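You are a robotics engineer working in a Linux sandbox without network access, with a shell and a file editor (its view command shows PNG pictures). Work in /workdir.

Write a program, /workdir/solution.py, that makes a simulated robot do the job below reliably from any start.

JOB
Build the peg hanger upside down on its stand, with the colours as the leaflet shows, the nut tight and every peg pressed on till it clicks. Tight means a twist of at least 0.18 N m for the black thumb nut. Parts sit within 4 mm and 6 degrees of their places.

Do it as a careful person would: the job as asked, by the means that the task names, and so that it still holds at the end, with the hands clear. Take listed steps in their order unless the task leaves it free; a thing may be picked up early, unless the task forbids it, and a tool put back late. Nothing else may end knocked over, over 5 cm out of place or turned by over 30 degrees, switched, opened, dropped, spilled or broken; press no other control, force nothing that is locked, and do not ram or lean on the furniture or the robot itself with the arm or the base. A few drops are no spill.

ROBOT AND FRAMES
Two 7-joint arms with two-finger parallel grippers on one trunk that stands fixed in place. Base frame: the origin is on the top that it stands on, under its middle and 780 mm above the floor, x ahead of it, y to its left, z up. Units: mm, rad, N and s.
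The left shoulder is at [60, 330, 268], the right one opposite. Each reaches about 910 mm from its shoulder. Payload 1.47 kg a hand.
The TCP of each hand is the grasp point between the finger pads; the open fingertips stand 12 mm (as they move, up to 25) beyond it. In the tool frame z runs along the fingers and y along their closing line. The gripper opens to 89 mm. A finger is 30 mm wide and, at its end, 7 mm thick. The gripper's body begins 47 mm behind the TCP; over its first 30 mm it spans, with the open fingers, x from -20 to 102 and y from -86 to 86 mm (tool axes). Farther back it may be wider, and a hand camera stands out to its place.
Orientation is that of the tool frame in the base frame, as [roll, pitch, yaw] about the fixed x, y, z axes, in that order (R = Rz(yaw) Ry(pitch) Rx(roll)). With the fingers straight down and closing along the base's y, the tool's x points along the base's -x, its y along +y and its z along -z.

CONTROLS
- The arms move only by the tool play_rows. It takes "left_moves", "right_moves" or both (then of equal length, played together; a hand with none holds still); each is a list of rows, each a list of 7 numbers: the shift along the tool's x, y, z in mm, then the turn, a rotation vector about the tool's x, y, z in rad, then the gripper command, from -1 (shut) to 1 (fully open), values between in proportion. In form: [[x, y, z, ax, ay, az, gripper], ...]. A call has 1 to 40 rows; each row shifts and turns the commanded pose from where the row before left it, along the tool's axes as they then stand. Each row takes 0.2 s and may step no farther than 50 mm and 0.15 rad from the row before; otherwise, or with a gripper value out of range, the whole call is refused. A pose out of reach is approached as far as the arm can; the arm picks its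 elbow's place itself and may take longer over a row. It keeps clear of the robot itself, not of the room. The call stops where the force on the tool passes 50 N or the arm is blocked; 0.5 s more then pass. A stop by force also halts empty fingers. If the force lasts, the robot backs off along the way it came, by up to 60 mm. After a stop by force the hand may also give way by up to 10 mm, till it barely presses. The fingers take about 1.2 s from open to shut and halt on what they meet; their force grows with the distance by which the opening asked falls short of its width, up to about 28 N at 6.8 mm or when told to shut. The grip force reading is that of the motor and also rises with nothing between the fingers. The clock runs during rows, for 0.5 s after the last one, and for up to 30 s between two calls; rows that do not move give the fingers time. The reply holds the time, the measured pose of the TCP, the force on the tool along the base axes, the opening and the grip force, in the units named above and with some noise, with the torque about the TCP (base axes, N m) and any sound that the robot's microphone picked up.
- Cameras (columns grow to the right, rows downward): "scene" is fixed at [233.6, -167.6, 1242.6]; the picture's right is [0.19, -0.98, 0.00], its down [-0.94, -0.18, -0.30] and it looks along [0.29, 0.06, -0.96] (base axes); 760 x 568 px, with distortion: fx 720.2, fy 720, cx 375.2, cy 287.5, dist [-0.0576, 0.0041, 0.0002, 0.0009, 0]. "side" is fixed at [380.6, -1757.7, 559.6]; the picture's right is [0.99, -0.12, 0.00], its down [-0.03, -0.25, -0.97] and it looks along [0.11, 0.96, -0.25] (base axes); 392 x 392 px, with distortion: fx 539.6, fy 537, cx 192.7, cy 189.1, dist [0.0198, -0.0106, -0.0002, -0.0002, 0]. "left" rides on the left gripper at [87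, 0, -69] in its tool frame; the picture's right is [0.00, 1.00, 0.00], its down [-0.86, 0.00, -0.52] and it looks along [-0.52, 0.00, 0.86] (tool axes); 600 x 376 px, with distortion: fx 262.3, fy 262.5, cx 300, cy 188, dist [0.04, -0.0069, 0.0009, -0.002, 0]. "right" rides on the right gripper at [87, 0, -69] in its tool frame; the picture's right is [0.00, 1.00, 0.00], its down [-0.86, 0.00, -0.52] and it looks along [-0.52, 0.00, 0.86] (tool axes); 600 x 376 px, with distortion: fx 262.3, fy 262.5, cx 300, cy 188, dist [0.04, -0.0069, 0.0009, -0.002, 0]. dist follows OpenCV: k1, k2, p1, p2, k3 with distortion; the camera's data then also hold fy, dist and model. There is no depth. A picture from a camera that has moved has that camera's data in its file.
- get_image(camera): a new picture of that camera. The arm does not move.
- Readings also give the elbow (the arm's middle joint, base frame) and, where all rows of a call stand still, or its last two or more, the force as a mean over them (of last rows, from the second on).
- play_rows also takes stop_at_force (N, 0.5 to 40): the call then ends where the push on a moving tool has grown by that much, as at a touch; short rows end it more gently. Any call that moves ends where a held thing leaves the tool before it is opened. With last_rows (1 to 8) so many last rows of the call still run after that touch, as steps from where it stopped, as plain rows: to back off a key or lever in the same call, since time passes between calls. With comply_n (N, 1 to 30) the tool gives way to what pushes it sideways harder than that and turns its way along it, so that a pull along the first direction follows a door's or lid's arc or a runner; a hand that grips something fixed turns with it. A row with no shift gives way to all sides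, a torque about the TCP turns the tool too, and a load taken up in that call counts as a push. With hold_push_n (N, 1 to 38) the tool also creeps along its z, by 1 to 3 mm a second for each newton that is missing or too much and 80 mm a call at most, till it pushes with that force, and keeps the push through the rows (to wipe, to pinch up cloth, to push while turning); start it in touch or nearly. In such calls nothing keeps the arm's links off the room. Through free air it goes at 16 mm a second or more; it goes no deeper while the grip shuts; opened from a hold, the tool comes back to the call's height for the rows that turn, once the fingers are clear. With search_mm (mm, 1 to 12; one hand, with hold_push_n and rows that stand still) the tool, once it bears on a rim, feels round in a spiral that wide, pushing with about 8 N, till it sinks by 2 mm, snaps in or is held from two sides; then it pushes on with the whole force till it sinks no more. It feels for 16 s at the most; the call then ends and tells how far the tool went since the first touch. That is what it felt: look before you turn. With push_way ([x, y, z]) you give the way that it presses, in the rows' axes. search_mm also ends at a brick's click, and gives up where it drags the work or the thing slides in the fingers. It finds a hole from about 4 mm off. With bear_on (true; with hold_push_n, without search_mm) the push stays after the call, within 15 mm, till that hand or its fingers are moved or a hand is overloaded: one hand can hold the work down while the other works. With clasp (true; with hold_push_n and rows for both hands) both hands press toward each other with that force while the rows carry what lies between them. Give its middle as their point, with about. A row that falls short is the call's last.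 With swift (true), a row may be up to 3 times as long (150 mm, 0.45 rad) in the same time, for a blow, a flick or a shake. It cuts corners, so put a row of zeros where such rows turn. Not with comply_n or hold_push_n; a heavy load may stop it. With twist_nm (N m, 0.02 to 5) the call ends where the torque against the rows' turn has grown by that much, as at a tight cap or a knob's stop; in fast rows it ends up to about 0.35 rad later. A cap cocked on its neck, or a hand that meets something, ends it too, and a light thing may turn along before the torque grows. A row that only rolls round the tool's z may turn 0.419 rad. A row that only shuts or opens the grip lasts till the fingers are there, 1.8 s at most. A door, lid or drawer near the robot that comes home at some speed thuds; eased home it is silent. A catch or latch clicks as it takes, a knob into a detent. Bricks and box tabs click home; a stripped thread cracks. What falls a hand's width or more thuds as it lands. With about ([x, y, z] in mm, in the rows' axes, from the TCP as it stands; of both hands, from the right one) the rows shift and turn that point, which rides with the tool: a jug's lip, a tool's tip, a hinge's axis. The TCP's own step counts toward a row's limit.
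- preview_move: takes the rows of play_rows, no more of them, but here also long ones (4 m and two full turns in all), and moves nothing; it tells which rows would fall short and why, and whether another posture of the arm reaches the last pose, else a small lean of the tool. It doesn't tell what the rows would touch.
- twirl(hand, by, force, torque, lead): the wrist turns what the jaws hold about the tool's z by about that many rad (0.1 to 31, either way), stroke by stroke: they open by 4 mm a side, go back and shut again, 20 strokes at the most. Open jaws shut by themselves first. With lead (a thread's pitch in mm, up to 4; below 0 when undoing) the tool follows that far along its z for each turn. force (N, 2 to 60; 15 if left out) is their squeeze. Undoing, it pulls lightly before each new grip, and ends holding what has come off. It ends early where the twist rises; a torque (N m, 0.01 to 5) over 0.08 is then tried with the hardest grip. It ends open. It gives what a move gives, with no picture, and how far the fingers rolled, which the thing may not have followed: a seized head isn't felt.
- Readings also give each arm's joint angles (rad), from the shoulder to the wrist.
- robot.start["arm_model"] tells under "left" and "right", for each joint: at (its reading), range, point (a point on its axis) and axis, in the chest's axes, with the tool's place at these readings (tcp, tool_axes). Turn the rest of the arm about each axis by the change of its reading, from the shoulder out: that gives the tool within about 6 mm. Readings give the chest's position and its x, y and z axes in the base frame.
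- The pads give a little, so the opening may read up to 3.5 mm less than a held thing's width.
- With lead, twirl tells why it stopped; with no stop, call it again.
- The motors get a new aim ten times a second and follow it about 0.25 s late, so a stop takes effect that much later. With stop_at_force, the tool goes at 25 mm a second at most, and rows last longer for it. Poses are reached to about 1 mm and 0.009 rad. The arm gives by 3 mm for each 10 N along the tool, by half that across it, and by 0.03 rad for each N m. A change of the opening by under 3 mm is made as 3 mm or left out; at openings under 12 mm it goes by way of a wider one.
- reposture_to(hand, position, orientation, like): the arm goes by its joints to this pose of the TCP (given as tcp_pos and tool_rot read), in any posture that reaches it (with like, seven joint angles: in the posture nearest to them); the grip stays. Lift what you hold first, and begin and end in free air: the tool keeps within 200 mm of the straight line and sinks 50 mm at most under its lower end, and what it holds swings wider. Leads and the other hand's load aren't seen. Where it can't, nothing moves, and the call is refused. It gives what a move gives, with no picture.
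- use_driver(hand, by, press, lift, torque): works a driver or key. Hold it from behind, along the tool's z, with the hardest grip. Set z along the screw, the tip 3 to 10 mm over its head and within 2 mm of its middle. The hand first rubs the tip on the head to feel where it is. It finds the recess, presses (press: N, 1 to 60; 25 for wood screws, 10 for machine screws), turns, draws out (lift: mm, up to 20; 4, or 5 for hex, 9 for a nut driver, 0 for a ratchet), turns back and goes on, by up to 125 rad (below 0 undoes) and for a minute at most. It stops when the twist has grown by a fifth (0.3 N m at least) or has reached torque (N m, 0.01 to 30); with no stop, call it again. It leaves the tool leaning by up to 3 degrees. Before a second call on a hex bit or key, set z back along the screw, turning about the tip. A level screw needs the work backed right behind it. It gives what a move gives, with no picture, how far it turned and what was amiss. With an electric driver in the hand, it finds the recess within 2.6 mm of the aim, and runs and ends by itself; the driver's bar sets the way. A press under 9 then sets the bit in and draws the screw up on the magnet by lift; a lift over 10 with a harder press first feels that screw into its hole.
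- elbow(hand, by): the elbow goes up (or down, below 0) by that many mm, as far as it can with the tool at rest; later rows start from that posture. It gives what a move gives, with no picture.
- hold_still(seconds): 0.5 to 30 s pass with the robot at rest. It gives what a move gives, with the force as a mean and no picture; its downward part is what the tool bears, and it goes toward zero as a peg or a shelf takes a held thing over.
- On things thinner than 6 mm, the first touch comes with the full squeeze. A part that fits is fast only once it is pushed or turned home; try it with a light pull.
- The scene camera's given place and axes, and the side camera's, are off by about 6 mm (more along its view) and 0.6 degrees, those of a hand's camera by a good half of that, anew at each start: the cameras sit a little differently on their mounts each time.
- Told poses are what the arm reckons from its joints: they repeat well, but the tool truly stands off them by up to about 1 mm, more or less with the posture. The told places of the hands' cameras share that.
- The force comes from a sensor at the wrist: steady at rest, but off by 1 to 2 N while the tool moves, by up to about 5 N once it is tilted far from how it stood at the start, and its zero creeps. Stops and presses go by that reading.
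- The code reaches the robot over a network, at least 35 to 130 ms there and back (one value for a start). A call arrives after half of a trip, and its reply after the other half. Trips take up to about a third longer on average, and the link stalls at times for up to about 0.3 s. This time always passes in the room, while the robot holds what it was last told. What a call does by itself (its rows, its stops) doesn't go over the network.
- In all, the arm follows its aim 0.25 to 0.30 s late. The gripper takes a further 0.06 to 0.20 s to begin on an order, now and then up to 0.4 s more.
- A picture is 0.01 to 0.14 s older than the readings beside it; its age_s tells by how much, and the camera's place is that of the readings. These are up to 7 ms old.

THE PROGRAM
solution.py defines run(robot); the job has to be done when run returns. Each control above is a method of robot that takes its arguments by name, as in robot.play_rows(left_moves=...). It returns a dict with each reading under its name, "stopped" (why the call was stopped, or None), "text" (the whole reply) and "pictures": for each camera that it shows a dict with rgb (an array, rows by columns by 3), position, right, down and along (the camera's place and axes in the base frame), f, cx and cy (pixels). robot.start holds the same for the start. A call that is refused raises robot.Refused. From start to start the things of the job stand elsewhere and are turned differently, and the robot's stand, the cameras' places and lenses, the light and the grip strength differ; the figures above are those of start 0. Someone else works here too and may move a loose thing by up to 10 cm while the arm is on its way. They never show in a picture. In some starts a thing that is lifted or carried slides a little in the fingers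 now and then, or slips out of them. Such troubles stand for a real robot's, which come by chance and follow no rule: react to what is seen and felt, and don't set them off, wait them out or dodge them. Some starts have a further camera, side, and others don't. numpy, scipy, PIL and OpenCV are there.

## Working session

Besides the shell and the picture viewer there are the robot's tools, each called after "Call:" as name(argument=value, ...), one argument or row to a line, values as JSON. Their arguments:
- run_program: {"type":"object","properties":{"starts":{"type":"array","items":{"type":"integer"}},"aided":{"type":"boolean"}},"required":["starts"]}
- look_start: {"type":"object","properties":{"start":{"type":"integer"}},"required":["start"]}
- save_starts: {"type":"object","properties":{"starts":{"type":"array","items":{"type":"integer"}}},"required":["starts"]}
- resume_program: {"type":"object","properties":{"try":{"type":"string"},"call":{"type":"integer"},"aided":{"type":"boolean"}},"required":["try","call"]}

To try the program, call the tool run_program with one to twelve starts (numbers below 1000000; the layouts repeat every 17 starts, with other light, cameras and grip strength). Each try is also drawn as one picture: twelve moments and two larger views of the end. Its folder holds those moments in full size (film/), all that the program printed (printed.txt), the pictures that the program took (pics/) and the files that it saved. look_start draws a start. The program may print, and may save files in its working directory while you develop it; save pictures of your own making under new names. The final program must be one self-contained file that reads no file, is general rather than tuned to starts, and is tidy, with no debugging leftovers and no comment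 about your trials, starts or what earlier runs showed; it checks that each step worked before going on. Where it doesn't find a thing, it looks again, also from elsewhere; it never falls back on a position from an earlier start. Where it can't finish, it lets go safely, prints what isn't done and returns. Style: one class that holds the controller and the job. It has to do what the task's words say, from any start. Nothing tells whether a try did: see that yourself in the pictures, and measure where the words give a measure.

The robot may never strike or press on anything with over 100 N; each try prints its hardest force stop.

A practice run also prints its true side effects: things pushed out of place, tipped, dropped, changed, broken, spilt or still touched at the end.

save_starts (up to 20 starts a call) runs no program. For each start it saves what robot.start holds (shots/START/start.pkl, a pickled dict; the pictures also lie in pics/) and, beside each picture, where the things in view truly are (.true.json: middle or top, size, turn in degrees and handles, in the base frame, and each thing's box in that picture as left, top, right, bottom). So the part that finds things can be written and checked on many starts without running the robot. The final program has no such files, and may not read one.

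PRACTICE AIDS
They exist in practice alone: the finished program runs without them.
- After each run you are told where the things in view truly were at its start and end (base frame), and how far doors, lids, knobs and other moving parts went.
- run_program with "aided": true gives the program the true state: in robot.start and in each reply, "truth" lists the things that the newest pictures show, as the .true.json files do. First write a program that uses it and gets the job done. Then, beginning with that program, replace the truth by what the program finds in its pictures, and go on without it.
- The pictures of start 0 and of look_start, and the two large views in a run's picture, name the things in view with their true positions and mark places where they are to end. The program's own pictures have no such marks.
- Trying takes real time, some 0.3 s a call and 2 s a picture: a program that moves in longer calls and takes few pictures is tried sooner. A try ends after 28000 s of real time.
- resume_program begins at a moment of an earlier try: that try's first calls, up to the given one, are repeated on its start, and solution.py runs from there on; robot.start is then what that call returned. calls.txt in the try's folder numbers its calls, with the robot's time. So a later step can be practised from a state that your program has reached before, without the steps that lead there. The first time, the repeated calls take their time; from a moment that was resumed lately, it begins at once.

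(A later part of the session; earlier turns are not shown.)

```bash
cd /workdir/dev; ls; wc -l *.py; cat build.sh; cat d_job.py
```

```text
a_head.py
a_head_v3.py
a_head_v4.py
a_head_v5.py
a_head_v6.py
b_see.py
b_see_v3.py
b_see_v4.py
b_see_v5.py
b_see_v6.py
ba.py
base.py
build.sh
c_move.py
c_move_v3.py
c_move_v4.py
c_move_v5.py
c_move_v6.py
cal_all.py
cams4.pkl
ch1.py
ch2.py
ch3.py
ch4.py
ch5.py
ch6.py
clr.py
colours.pkl
core.py
crops.py
d_job.py
d_job_v3.py
d_job_v4.py
d_job_v5.py
d_job_v6.py
data.py
det.py
draw.py
e1.py
e10.py
e11.py
e12.py
e13.py
e14.py
e15.py
e16.py
e2.py
e3.py
e4.py
e5.py
e6.py
e6b.py
e7.py
e8.py
e9.py
ed.py
elb.py
fix.pkl
fixglob.py
h1.py
h2.py
h3.py
h4.py
h5.py
h6.py
inhand.py
inpeg.py
kin.py
leaf.py
lie.pkl
lie.py
lie2.pkl
lie3.pkl
lie4.pkl
lie4.py
mk.py
mounts.pkl
o1.txt
o2.txt
off.py
p.sh
p_feel.py
p_hub.py
p_nut.py
p_play.py
plan_test.py
rl.py
sm.py
t1.py
t10.py
t11.py
t2.py
t3.py
t6.py
t7.py
t8.py
t9.py
tr.sh
util.py
v1.py
y_inject.py
yaws.py
z_debug.py
z_debug_v4.py
   376 a_head.py
   317 a_head_v3.py
   328 a_head_v4.py
   349 a_head_v5.py
   371 a_head_v6.py
   430 b_see.py
   399 b_see_v3.py
   401 b_see_v4.py
   404 b_see_v5.py
   420 b_see_v6.py
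    44 ba.py
    53 base.py
   350 c_move.py
   194 c_move_v3.py
   202 c_move_v4.py
   265 c_move_v5.py
   327 c_move_v6.py
    10 cal_all.py
   118 ch1.py
    22 ch2.py
     8 ch3.py
     5 ch4.py
    13 ch5.py
     6 ch6.py
    22 clr.py
   234 core.py
     9 crops.py
   451 d_job.py
   332 d_job_v3.py
   380 d_job_v4.py
   437 d_job_v5.py
   465 d_job_v6.py
     9 data.py
    10 det.py
    13 draw.py
   368 e1.py
    12 e10.py
    13 e11.py
    17 e12.py
    11 e13.py
    14 e14.py
    17 e15.py
    26 e16.py
    10 e2.py
    15 e3.py
    12 e4.py
    25 e5.py
    26 e6.py
    25 e6b.py
    15 e7.py
    15 e8.py
    13 e9.py
     4 ed.py
    16 elb.py
     4 fixglob.py
    14 h1.py
    16 h2.py
    10 h3.py
    26 h4.py
    12 h5.py
     7 h6.py
    19 inhand.py
    14 inpeg.py
    24 kin.py
    13 leaf.py
    18 lie.py
    33 lie4.py
    17 mk.py
    33 off.py
     9 p_feel.py
    15 p_hub.py
    10 p_nut.py
    12 p_play.py
    19 plan_test.py
    20 rl.py
    43 sm.py
    33 t1.py
    27 t10.py
    14 t11.py
    53 t2.py
    66 t3.py
    12 t6.py
    35 t7.py
    17 t8.py
    41 t9.py
    54 util.py
    12 v1.py
    26 y_inject.py
    10 yaws.py
    93 z_debug.py
    82 z_debug_v4.py
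  9391 total
#!/bin/bash
cd /workdir/dev; cat a_head.py b_see.py c_move.py d_job.py > ../solution.py
[ "$1" = final ] || cat z_debug.py >> ../solution.py
[ "$1" = inject ] && { echo "_SEED=${2:-0}"; cat y_inject.py; } >> ../solution.py
python -m py_compile ../solution.py && wc -l ../solution.py

    # Handling parts

    def hunt(self, name, near):
        """Look for parts of that name from one spot after another, beginning near the given pose."""
        first = np.clip(carry(inverse(self.board), near[:3, 3]), min(SEARCH_SPOTS), max(SEARCH_SPOTS))
        spots, views = [self.board @ frame(spot) for spot in (first, *SEARCH_SPOTS)], []
        for hand in self.hands_for(near):
            self.use(hand)
            for spot in sorted(spots, key=lambda spot: apart(spot, near)):
                view = self.view_down_on(spot)
                if view:
                    spots, views = without(spots, spot), views[-3:] + [view]
                    self.find(name, views)
                if self.missing(name) <= 0:
                    return
        views = self.views_over(self.facing(self.stand), HANGER_VIEWS)
        for rise in (STAND_HEIGHT + 4, STAND_HEIGHT + DISC_HEIGHT, STAND_HEIGHT + NUT_HEIGHT):
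            self.find(name, views, self.stand, rise)

    def pegs_on(self, part):
        return [peg for peg in self.built if peg.seat.on is part]

    def built_parts(self, name):
        return [part for part in self.built if part.name == name]

    def unbuilt(self, name):
        return self.needed[name] - len(self.built_parts(name))

    def missing(self, name):
        return self.unbuilt(name) - sum(part.name == name for part in self.loose)

    def close_on(self, part, grasp):
        """Come down and shut the fingers on a part; where that fails, rise again."""
        tool = part.pose @ inverse(grasp.grip)
        if self.creep(backed(tool, HOVER - 10)) and self.creep(backed(tool, 18)) and self.creep(tool, 3):
            self.set_opening(0)
            if abs(self.width - grasp.width) < 4:
                error = inverse(self.tool) @ tool
                part.grip, part.width = frame(error[:3, 3] * (1, 0, 1), turn_of(error) * Y) @ grasp.grip, self.width
                self.held = part
                return True
            self.set_opening(grasp.opening)
        self.failed_grasps.append(tool)
        self.play([backed(tool, HOVER)], 15)
        return False

    def hover(self, part, grasp):
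        tool, self.opening = part.pose @ inverse(grasp.grip), grasp.opening
        if self.travel(backed(tool, HOVER)):
            return True
        self.failed_grasps.append(tool)
        return False

    def pick(self, part, seats=()):
        """Look at the part from close by, grip it and lift it; False if it has moved or the grip failed."""
        for hand in self.hands_for(part.pose):
            self.use(hand)
            grasp = self.plan(part, seats) or (seats and self.plan(part))
            if grasp:
                break
        else:
            self.slide_out(part)
            return False
        if not self.hover(part, grasp):
            return False
        view, obstacles = self.take_view(), self.obstacles(but=part)
        seen = self.examine(part.name, part.pose, [view], obstacles)
        if seen is None:
            self.loose = without(self.loose, part)
            self.find(part.name, [view], part.pose)
            return False
        if min(abs(pose[2, :3]).max() for pose in (part.pose, seen.pose)) < np.cos(5 * DEGREE):
            seen = self.examine(part.name, part.pose, [view, *part.views[:3]], obstacles) or seen
        moved, part.pose, part.views = self.misfit(part.name, part.pose, seen.pose), seen.pose, seen.views
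        if moved > 6 or self.grasp_strain(part, grasp, obstacles) == np.inf:
            return False
        if self.close_on(part, grasp):
            self.loose = without(self.loose, part)
            part.seen_grip = self.fit_in_hand(self.take_view(), part.grip, 2, (8, 5, 3, 2)).pose
            return self.lift()
        view = self.take_view()
        for name in self.needed:
            self.find(name, [view], part.pose)
        return False

    def lift(self):
        """Raise the gripped part and draw back with it; False if it is lost."""
        if self.play([backed(self.aim, 0, 12)], 4):
            self.step_out(HOVER - 12)
        if self.still_holding() and (self.flipped or norm(self.wrist_of(self.aim)[:2]) < 180):
            self.ease_arm()
        return self.still_holding()

    def slide_out(self, part):
        """Set shut fingertips on a part that open fingers cannot get at, and draw it to where there is room."""
        self.loose = without(self.loose, part)
        for hand in self.hands_for(part.pose):
            self.use(hand)
            slide = self.plan_slide(part)
            if slide:
                self.opening = 0
                if self.travel(backed(slide.tool, HOVER, 10)) and self.creep(backed(slide.tool, 0, 10)):
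                    self.creep(backed(slide.tool, 0, -4), 2, 3)
                    self.creep(shifted(self.tool, slide.shift - Z), 5, 15)
                self.play([backed(self.tool, 0, 10), backed(self.tool, HOVER, 10)], 15)
                return

    def fetch(self, name, seats=()):
        """Get a part of that name into the hand, first of all one that the growing hanger would shut in."""
        for _ in range(8):
            if self.missing(name) > 0:
                self.hunt(name, self.tool)
            parts = [part for part in self.loose if part.name == name]
            if not parts:
                raise RuntimeError(f'no {name} part is to be seen')
            astray = [part for part in parts if name in PEG_COLOURS and apart(part.pose, self.hub) < 170
                      or part.pose[2, 3] > self.stand[2, 3] - 20]
            if self.pick(min(astray or parts, key=self.grasp_cost), seats):
                return
        raise RuntimeError(f'the {name} part could not be picked up')

    def lower(self, place, entry):
        """Bring the held part down on a place; how high over it the part comes to bear.

        Each of the short legs before the entry makes up for the error that the last one left.
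        """
        goal = place @ inverse(self.held.grip)
        if all(self.creep(backed(goal, 0, entry + rise), step, force)
               for rise, step, force in ((14, 5, 5), (8, 3, 4), (4.5, 2, 4), (1.5, 1.5, 4))):
            self.creep(backed(goal, 0, -6), 1.0, 3)
        return self.tool[2, 3] - goal[2, 3]

    def feel_in(self):
        """Bear on the rim that the held part has met and feel round for the way in; how far it sank."""
        start = self.aim = self.tool
        self.call('play_rows', **self.moves(rows_through([start] * 4, self.opening)), hold_push_n=8, search_mm=4,
                  push_way=(-start[2, :3]).tolist())
        self.aim = self.tool
        return start[2, 3] - self.tool[2, 3]

    def release(self):
        """Let the held part go and draw back to where the camera sees it."""
        part, self.held = self.held, None
        part.pose = self.tool @ part.grip
        self.set_opening(part.width + 12)
        self.aim = self.tool
        self.play([backed(self.aim, 0, 20)], 5)
        self.play([backed(self.aim, HOVER - 10)], 20)
        return part

    def put_aside(self):
        """Set the held part down where there is room to grip it anew."""
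        part = self.held

        def regrip_cost(seat):
            laid = SimpleNamespace(name=part.name, pose=self.place_of(seat))
            return np.inf if lies(laid.pose) and self.grasp_cost(laid) > 110 else 0

        seat, _ = self.best_seat(part, self.spare_seats(part), self.obstacles(), regrip_cost, self.seat_reach_cost)
        if seat is None:
            raise RuntimeError(f'there is no room to set the {part.name} part down')
        if self.travel(backed(self.place_of(seat) @ inverse(part.grip), 0, HOVER)):
            self.measure_grip(self.take_view())
            self.lower(self.place_of(seat), 0)
        if self.still_holding() and part.name == 'arm' and lies(part.pose):
            self.let_fall_flat()
        elif self.held:
            self.loose.append(self.release())

    def let_fall_flat(self):
        """Draw the fingers out from under an arm that stands heeled on its edge."""
        self.held, self.aim = None, self.tool
        self.set_opening(self.width + 6)
        self.play([backed(self.aim, 20, 2)], 3)
        self.play([backed(self.aim, 20, 40)], 15)

    def insert(self, seats):
        """Bring the held part onto the seat that suits its grip best; that seat, or None."""
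        part, entry = self.held, PARTS[self.held.name].entry
        for nudge in NUDGES:
            seat, _ = self.best_seat(part, seats, self.obstacles(), self.seat_reach_cost)
            if seat is None:
                break
            lookout = backed(self.place_of(seat) @ inverse(part.grip), LOOKOUT, entry + 10)
            near = any(nudge) and apart(self.aim, lookout) < 110
            if not (self.play([lookout], 20) if near else self.travel(lookout)):
                seats = without(seats, seat)
            elif self.still_holding():
                view = self.take_view()
                self.measure_grip(view)
                self.measure_seat(seat, view)
                self.heard = ''
                height = self.lower(self.place_of(seat) @ frame((*nudge, 0)), entry)
                for _ in range(2):
                    if self.still_holding() and SEATED < height < entry + 2 and not self.clicked:
                        height -= self.feel_in()
                if self.still_holding() and (-5 < height < SEATED or self.clicked):
                    return seat
                self.play([backed(self.aim, 0, max(entry + 10 - height, 5))], 4)
            if not self.still_holding():
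                break
        return None

    def press(self):
        """Push down harder and harder till the peg clicks, giving way to the sideways load."""
        start, unloaded, pushed = self.tool, self.force, np.zeros(3)
        load = np.zeros(3)
        while not self.clicked and load[2] < PRESS_LIMIT and start[2, 3] - self.tool[2, 3] < 6:
            shift = np.append(load[:2] / 2, -3.5)
            self.push(shift)
            pushed += shift
            load = self.force - unloaded
        self.push(-pushed)
        self.aim = self.tool
        return self.clicked

    def push(self, shift):
        rows = rows_through([self.aim] + [shifted(self.aim, shift)] * 3, self.opening, 6)
        self.call('play_rows', **self.moves(rows))

    def press_from_above(self, peg):
        """Press on the top of a peg with shut fingers, where the grip on its sides has not made it click."""
        top = carry(peg.pose, (PARTS[peg.name].height + fingertip(0)) * Z)
        tool, self.opening = shifted(pointing_down(self.bearing(peg.pose)), top), 0
        if self.travel(backed(tool, 25)):
            self.creep(backed(tool, -6), 2, 3)
            self.press()
            self.play([backed(self.aim, 25)], 10)
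        return self.clicked

    def skew(self, pose):
        """How far an arm points off its aim. Tightening turns the hub to the end of its play, but not the arms."""
        off_diagonal = wrap(heading(pose[:, 0]) - heading(self.stand[:, 0]) - QUARTER / 2, QUARTER)
        return off_diagonal if self.tight else off_diagonal + HUB_PLAY

    def swing(self, pivot, angle):
        """Turn what the hand holds about an upright axis."""
        self.creep(frame(pivot) @ spin(angle) @ frame(-pivot) @ self.tool, 1, 10)

    def aim_arm(self):
        """Swing the loose arm in the hand about its pin."""
        pose = self.tool @ self.held.grip
        self.swing(carry(pose, ARM_HOLE * X), -self.skew(pose))

    def inspect(self):
        """Look at the hanger from two sides, in doubt from four, measure it anew and note what sits on its seat."""
        views = []
        for places in (HANGER_VIEWS[:2], HANGER_VIEWS[2:]):
            views += self.views_over(self.facing(self.stand), places)
            if self.tight:
                self.measure_hanger(views)
            else:
                self.measure_hub(views)
            for part in self.built:
                part.seated = self.sits(part, views)
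            if all(part.seated for part in self.built):
                return
        if self.built_parts('disc') and not any(arm.seated for arm in self.built_parts('arm')):
            raise RuntimeError('the hanger has left its place on the stand')

    def mount(self, name):
        """Fetch a part, put it on a free seat and see that it sits there."""
        for _ in range(8):
            seats = self.free_seats(name)
            self.fetch(name, seats)
            seat = self.insert(seats)
            if seat is None:
                if self.held:
                    self.put_aside()
                continue
            if name == 'arm':
                self.aim_arm()
            clicked = name in PEG_COLOURS and self.press()
            part = self.release()
            part.seat, part.seated, part.fast = seat, False, clicked or name not in PEG_COLOURS
            self.built.append(part)
            self.inspect()
            strays = [other for other in (self.built if name == 'arm' else [part]) if not (other.seated or clicked)]
            if not strays:
                part.fast = part.fast or self.press_from_above(part)
                return
            for other in strays:
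                self.built = without(self.built, other)
                self.loose.append(other)
        raise RuntimeError(f'the {name} part does not go onto its seat')

    # The job

    def survey(self):
        """Find the stand and the parts, and read the pegs' colours off the leaflet."""
        self.use(self.right)
        for overhead in (True, False, True):
            for guess in self.guess_stands([self.take_view(overhead)])[:2]:
                self.stand = self.hub = guess
                self.wood, self.hand.mount_error = {}, np.eye(4)
                views = self.views_over(self.board, BOARD_VIEWS) + self.views_over(self.facing(guess), STAND_VIEWS)
                colours = self.calibrate(views) and self.find_leaflet(views) and self.read_leaflet(views)
                if colours:
                    self.needed.update(zip(colours, (1, 4, 4)))
                    for name in self.needed:
                        self.find(name, views)
                    self.pins = [carry(part.pose, PEG_PIN) for part in self.loose if part.name in PEG_COLOURS]
                    return
        raise RuntimeError('the stand and the leaflet are not to be seen')

    def match_hands(self):
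        """Calibrate the left hand's camera too, and make that hand find the stand where the right one does."""
        self.use(self.left)
        stand, hub = self.stand, self.hub
        for _ in range(2):
            confirmed = self.calibrate(self.views_over(self.facing(stand), STAND_VIEWS))
            seen, self.stand, self.hub = self.stand, stand, hub
            if confirmed:
                self.hand.offset = stand @ inverse(seen)
                self.aim = self.hand.offset @ self.aim
                self.use(self.right)
                return
        raise RuntimeError('the left hand does not see the stand')

    def clear_round_stand(self):
        """Move the parts aside that the hand could not reach well once the arms are on."""
        arms = self.blocks_of(SimpleNamespace(name='arm', pose=self.hub @ offset) for offset in ARM_SEATS)

        def hemmed_in(part):
            return part.name not in PEG_COLOURS and self.grasp_cost(part, arms) > max(45, self.grasp_cost(part) + 10)

        for _ in range(12):
            for name in self.needed:
                if self.missing(name) > 0:
                    self.hunt(name, self.board @ frame(BOARD_X[0] * X))
            part = min(filter(hemmed_in, self.loose), key=self.grasp_cost, default=None)
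            if part is None:
                break
            if self.pick(part):
                self.put_aside()

    def bears_twist(self):
        """Grip the nut and turn it on slowly; True if it stands the proof torque."""
        self.set_opening(0)
        self.call('play_rows', **self.moves([[0, 0, 0, 0, 0, 0.004, -1]] * 40), twist_nm=PROOF_TORQUE)
        self.aim = self.tool
        return 'torque grew' in (self.reading['stopped'] or '')

    def tighten(self):
        """Run the nut down the thread, gripping it anew about its measured axis each time."""
        nut, = self.built_parts('nut')
        for _ in range(9):
            tool = shifted(pointing_down(self.bearing(nut.pose)), nut.pose[:3, 3] + (fingertip(28) + 4) * Z)
            self.opening = 42
            if not (self.travel(backed(tool, HOVER)) and
                    self.measure_built(nut, [self.take_view()], (1.5, 1.5, 1, 0, 0, 0))):
                continue
            tool[:3, 3] = nut.pose[:3, 3] + (fingertip(28) + 4) * Z
            if self.creep(backed(tool, 25)) and self.creep(backed(tool, 10), 3) and self.creep(tool, 2):
                self.call('twirl', hand=self.hand.name, by=13, lead=THREAD_PITCH, torque=NUT_TORQUE)
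                self.aim, self.opening = self.tool, self.width
                travel = nut.pose[2, 3] - self.hub[2, 3] - NUT_HEIGHT
                sunk = min(self.reading['fingers rolled'] * THREAD_PITCH / (2 * np.pi), travel)
                nut.pose = shifted(nut.pose, -sunk * Z)
                self.tight = 'torque asked for' in self.reading['text'] and travel - sunk < 2.5 and self.bears_twist()
                self.set_opening(42)
            self.play([backed(self.aim, HOVER)], 15)
            if self.tight:
                self.hub = shifted(self.stand @ spin(QUARTER / 2 - HUB_PLAY), (self.hub - self.stand)[:3, 3])
                nut.seat.offset = frame(NUT_HEIGHT * Z, -QUARTER / 2 * Z)
                nut.pose = self.place_of(nut.seat)
                self.inspect()
                return
        raise RuntimeError('the nut does not come tight')

    def straighten(self):
        """Swing the arms, the worst first, till they all point where they should; False if that fails.

        A clamped arm takes the hanger along. It is led by its outer peg to the end of the hub's play,
        where it lines up with the hub, and from there back to the middle.
        """
        for _ in range(10):
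            arm = max(self.built_parts('arm'), key=lambda arm: abs(self.skew(arm.pose)))
            skew, handle = self.skew(arm.pose), [arm, *self.pegs_on(arm)][-1]
            if abs(skew) < SKEW_LIMIT:
                return True
            grasp = self.plan(handle)
            if grasp and self.hover(handle, grasp) and self.close_on(handle, grasp):
                if self.tight:
                    for angle in (-skew - np.sign(skew) * HUB_PLAY, np.sign(skew) * HUB_PLAY):
                        self.swing(self.hub[:3, 3], angle)
                else:
                    self.aim_arm()
                self.release()
            self.inspect()
        return False

    def free_seats(self, name):
        """The seats for the next part of that name; a peg is best turned as the leaflet draws it."""
        def seats(on, offset, turns, cost=0):
            return [SimpleNamespace(on=on, offset=offset @ spin(turn * DEGREE), cost=cost) for turn in turns]

        if name == 'arm':
            free = [offset for offset in ARM_SEATS if all(apart(offset, arm.seat.offset) > 1 for arm in self.built)]
            return seats(None, free[0], (0,))
        if name not in PEG_COLOURS:
            return seats(None, frame({'disc': DISC_HEIGHT, 'nut': THREAD_START}[name] * Z), range(0, 360, 15))
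        ring = [colour for colour in self.needed if colour in PEG_COLOURS].index(name)
        stud = frame((ARM_STUDS[ring - 1], 0, PARTS['arm'].height) if ring else (STEM_HEIGHT - NUT_HEIGHT) * Z)
        return [seat for on in self.built_parts('arm' if ring else 'nut')
                if all(peg.name != name for peg in self.pegs_on(on))
                for seat in seats(on, stud, (0, 180)) + seats(on, stud, (45, 90, 135, 225, 270, 315), 50)]

    def build(self):
        """The leaflet's steps: the arms, the disc, the nut, then the pegs from the middle outward."""
        if self.leaflet is None:
            self.survey()
            self.match_hands()
        for name in self.needed:
            while self.unbuilt(name):
                if name == 'arm':
                    self.clear_round_stand()
                self.mount(name)
            if name == 'nut' and not self.tight:
                self.straighten()
                self.tighten()
        self.straight = self.straighten()

    def withdraw(self):
        """Set down what the hand still holds and take the hand well clear."""
        if self.still_holding():
            try:
                self.put_aside()
            except RuntimeError:
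                self.lower(self.rested(self.held.name, self.tool @ self.held.grip, self.tool[:3, 3]), 0)
                self.release()
        self.park()

    def not_done(self):
        items = [f'{self.unbuilt(name)} x {name} not mounted' for name in self.needed if self.unbuilt(name)]
        items += [f'{part.name} part not seen on its seat' for part in self.built if not part.seated]
        items += [f'{part.name} peg not clicked on' for part in self.built if not part.fast]
        return items + ['nut not tight'] * (not self.tight) + ['arms not lined up'] * (not self.straight)

    def run(self):
        for step in (self.build, self.withdraw):
            try:
                step()
            except Exception as trouble:
                print(f'Stopped: {trouble}.')
        print(f'Not done: {", ".join(self.not_done())}.' if self.not_done() else 'The peg hanger is built.')


def run(robot):
    PegHangerBuilder(robot).run()
```

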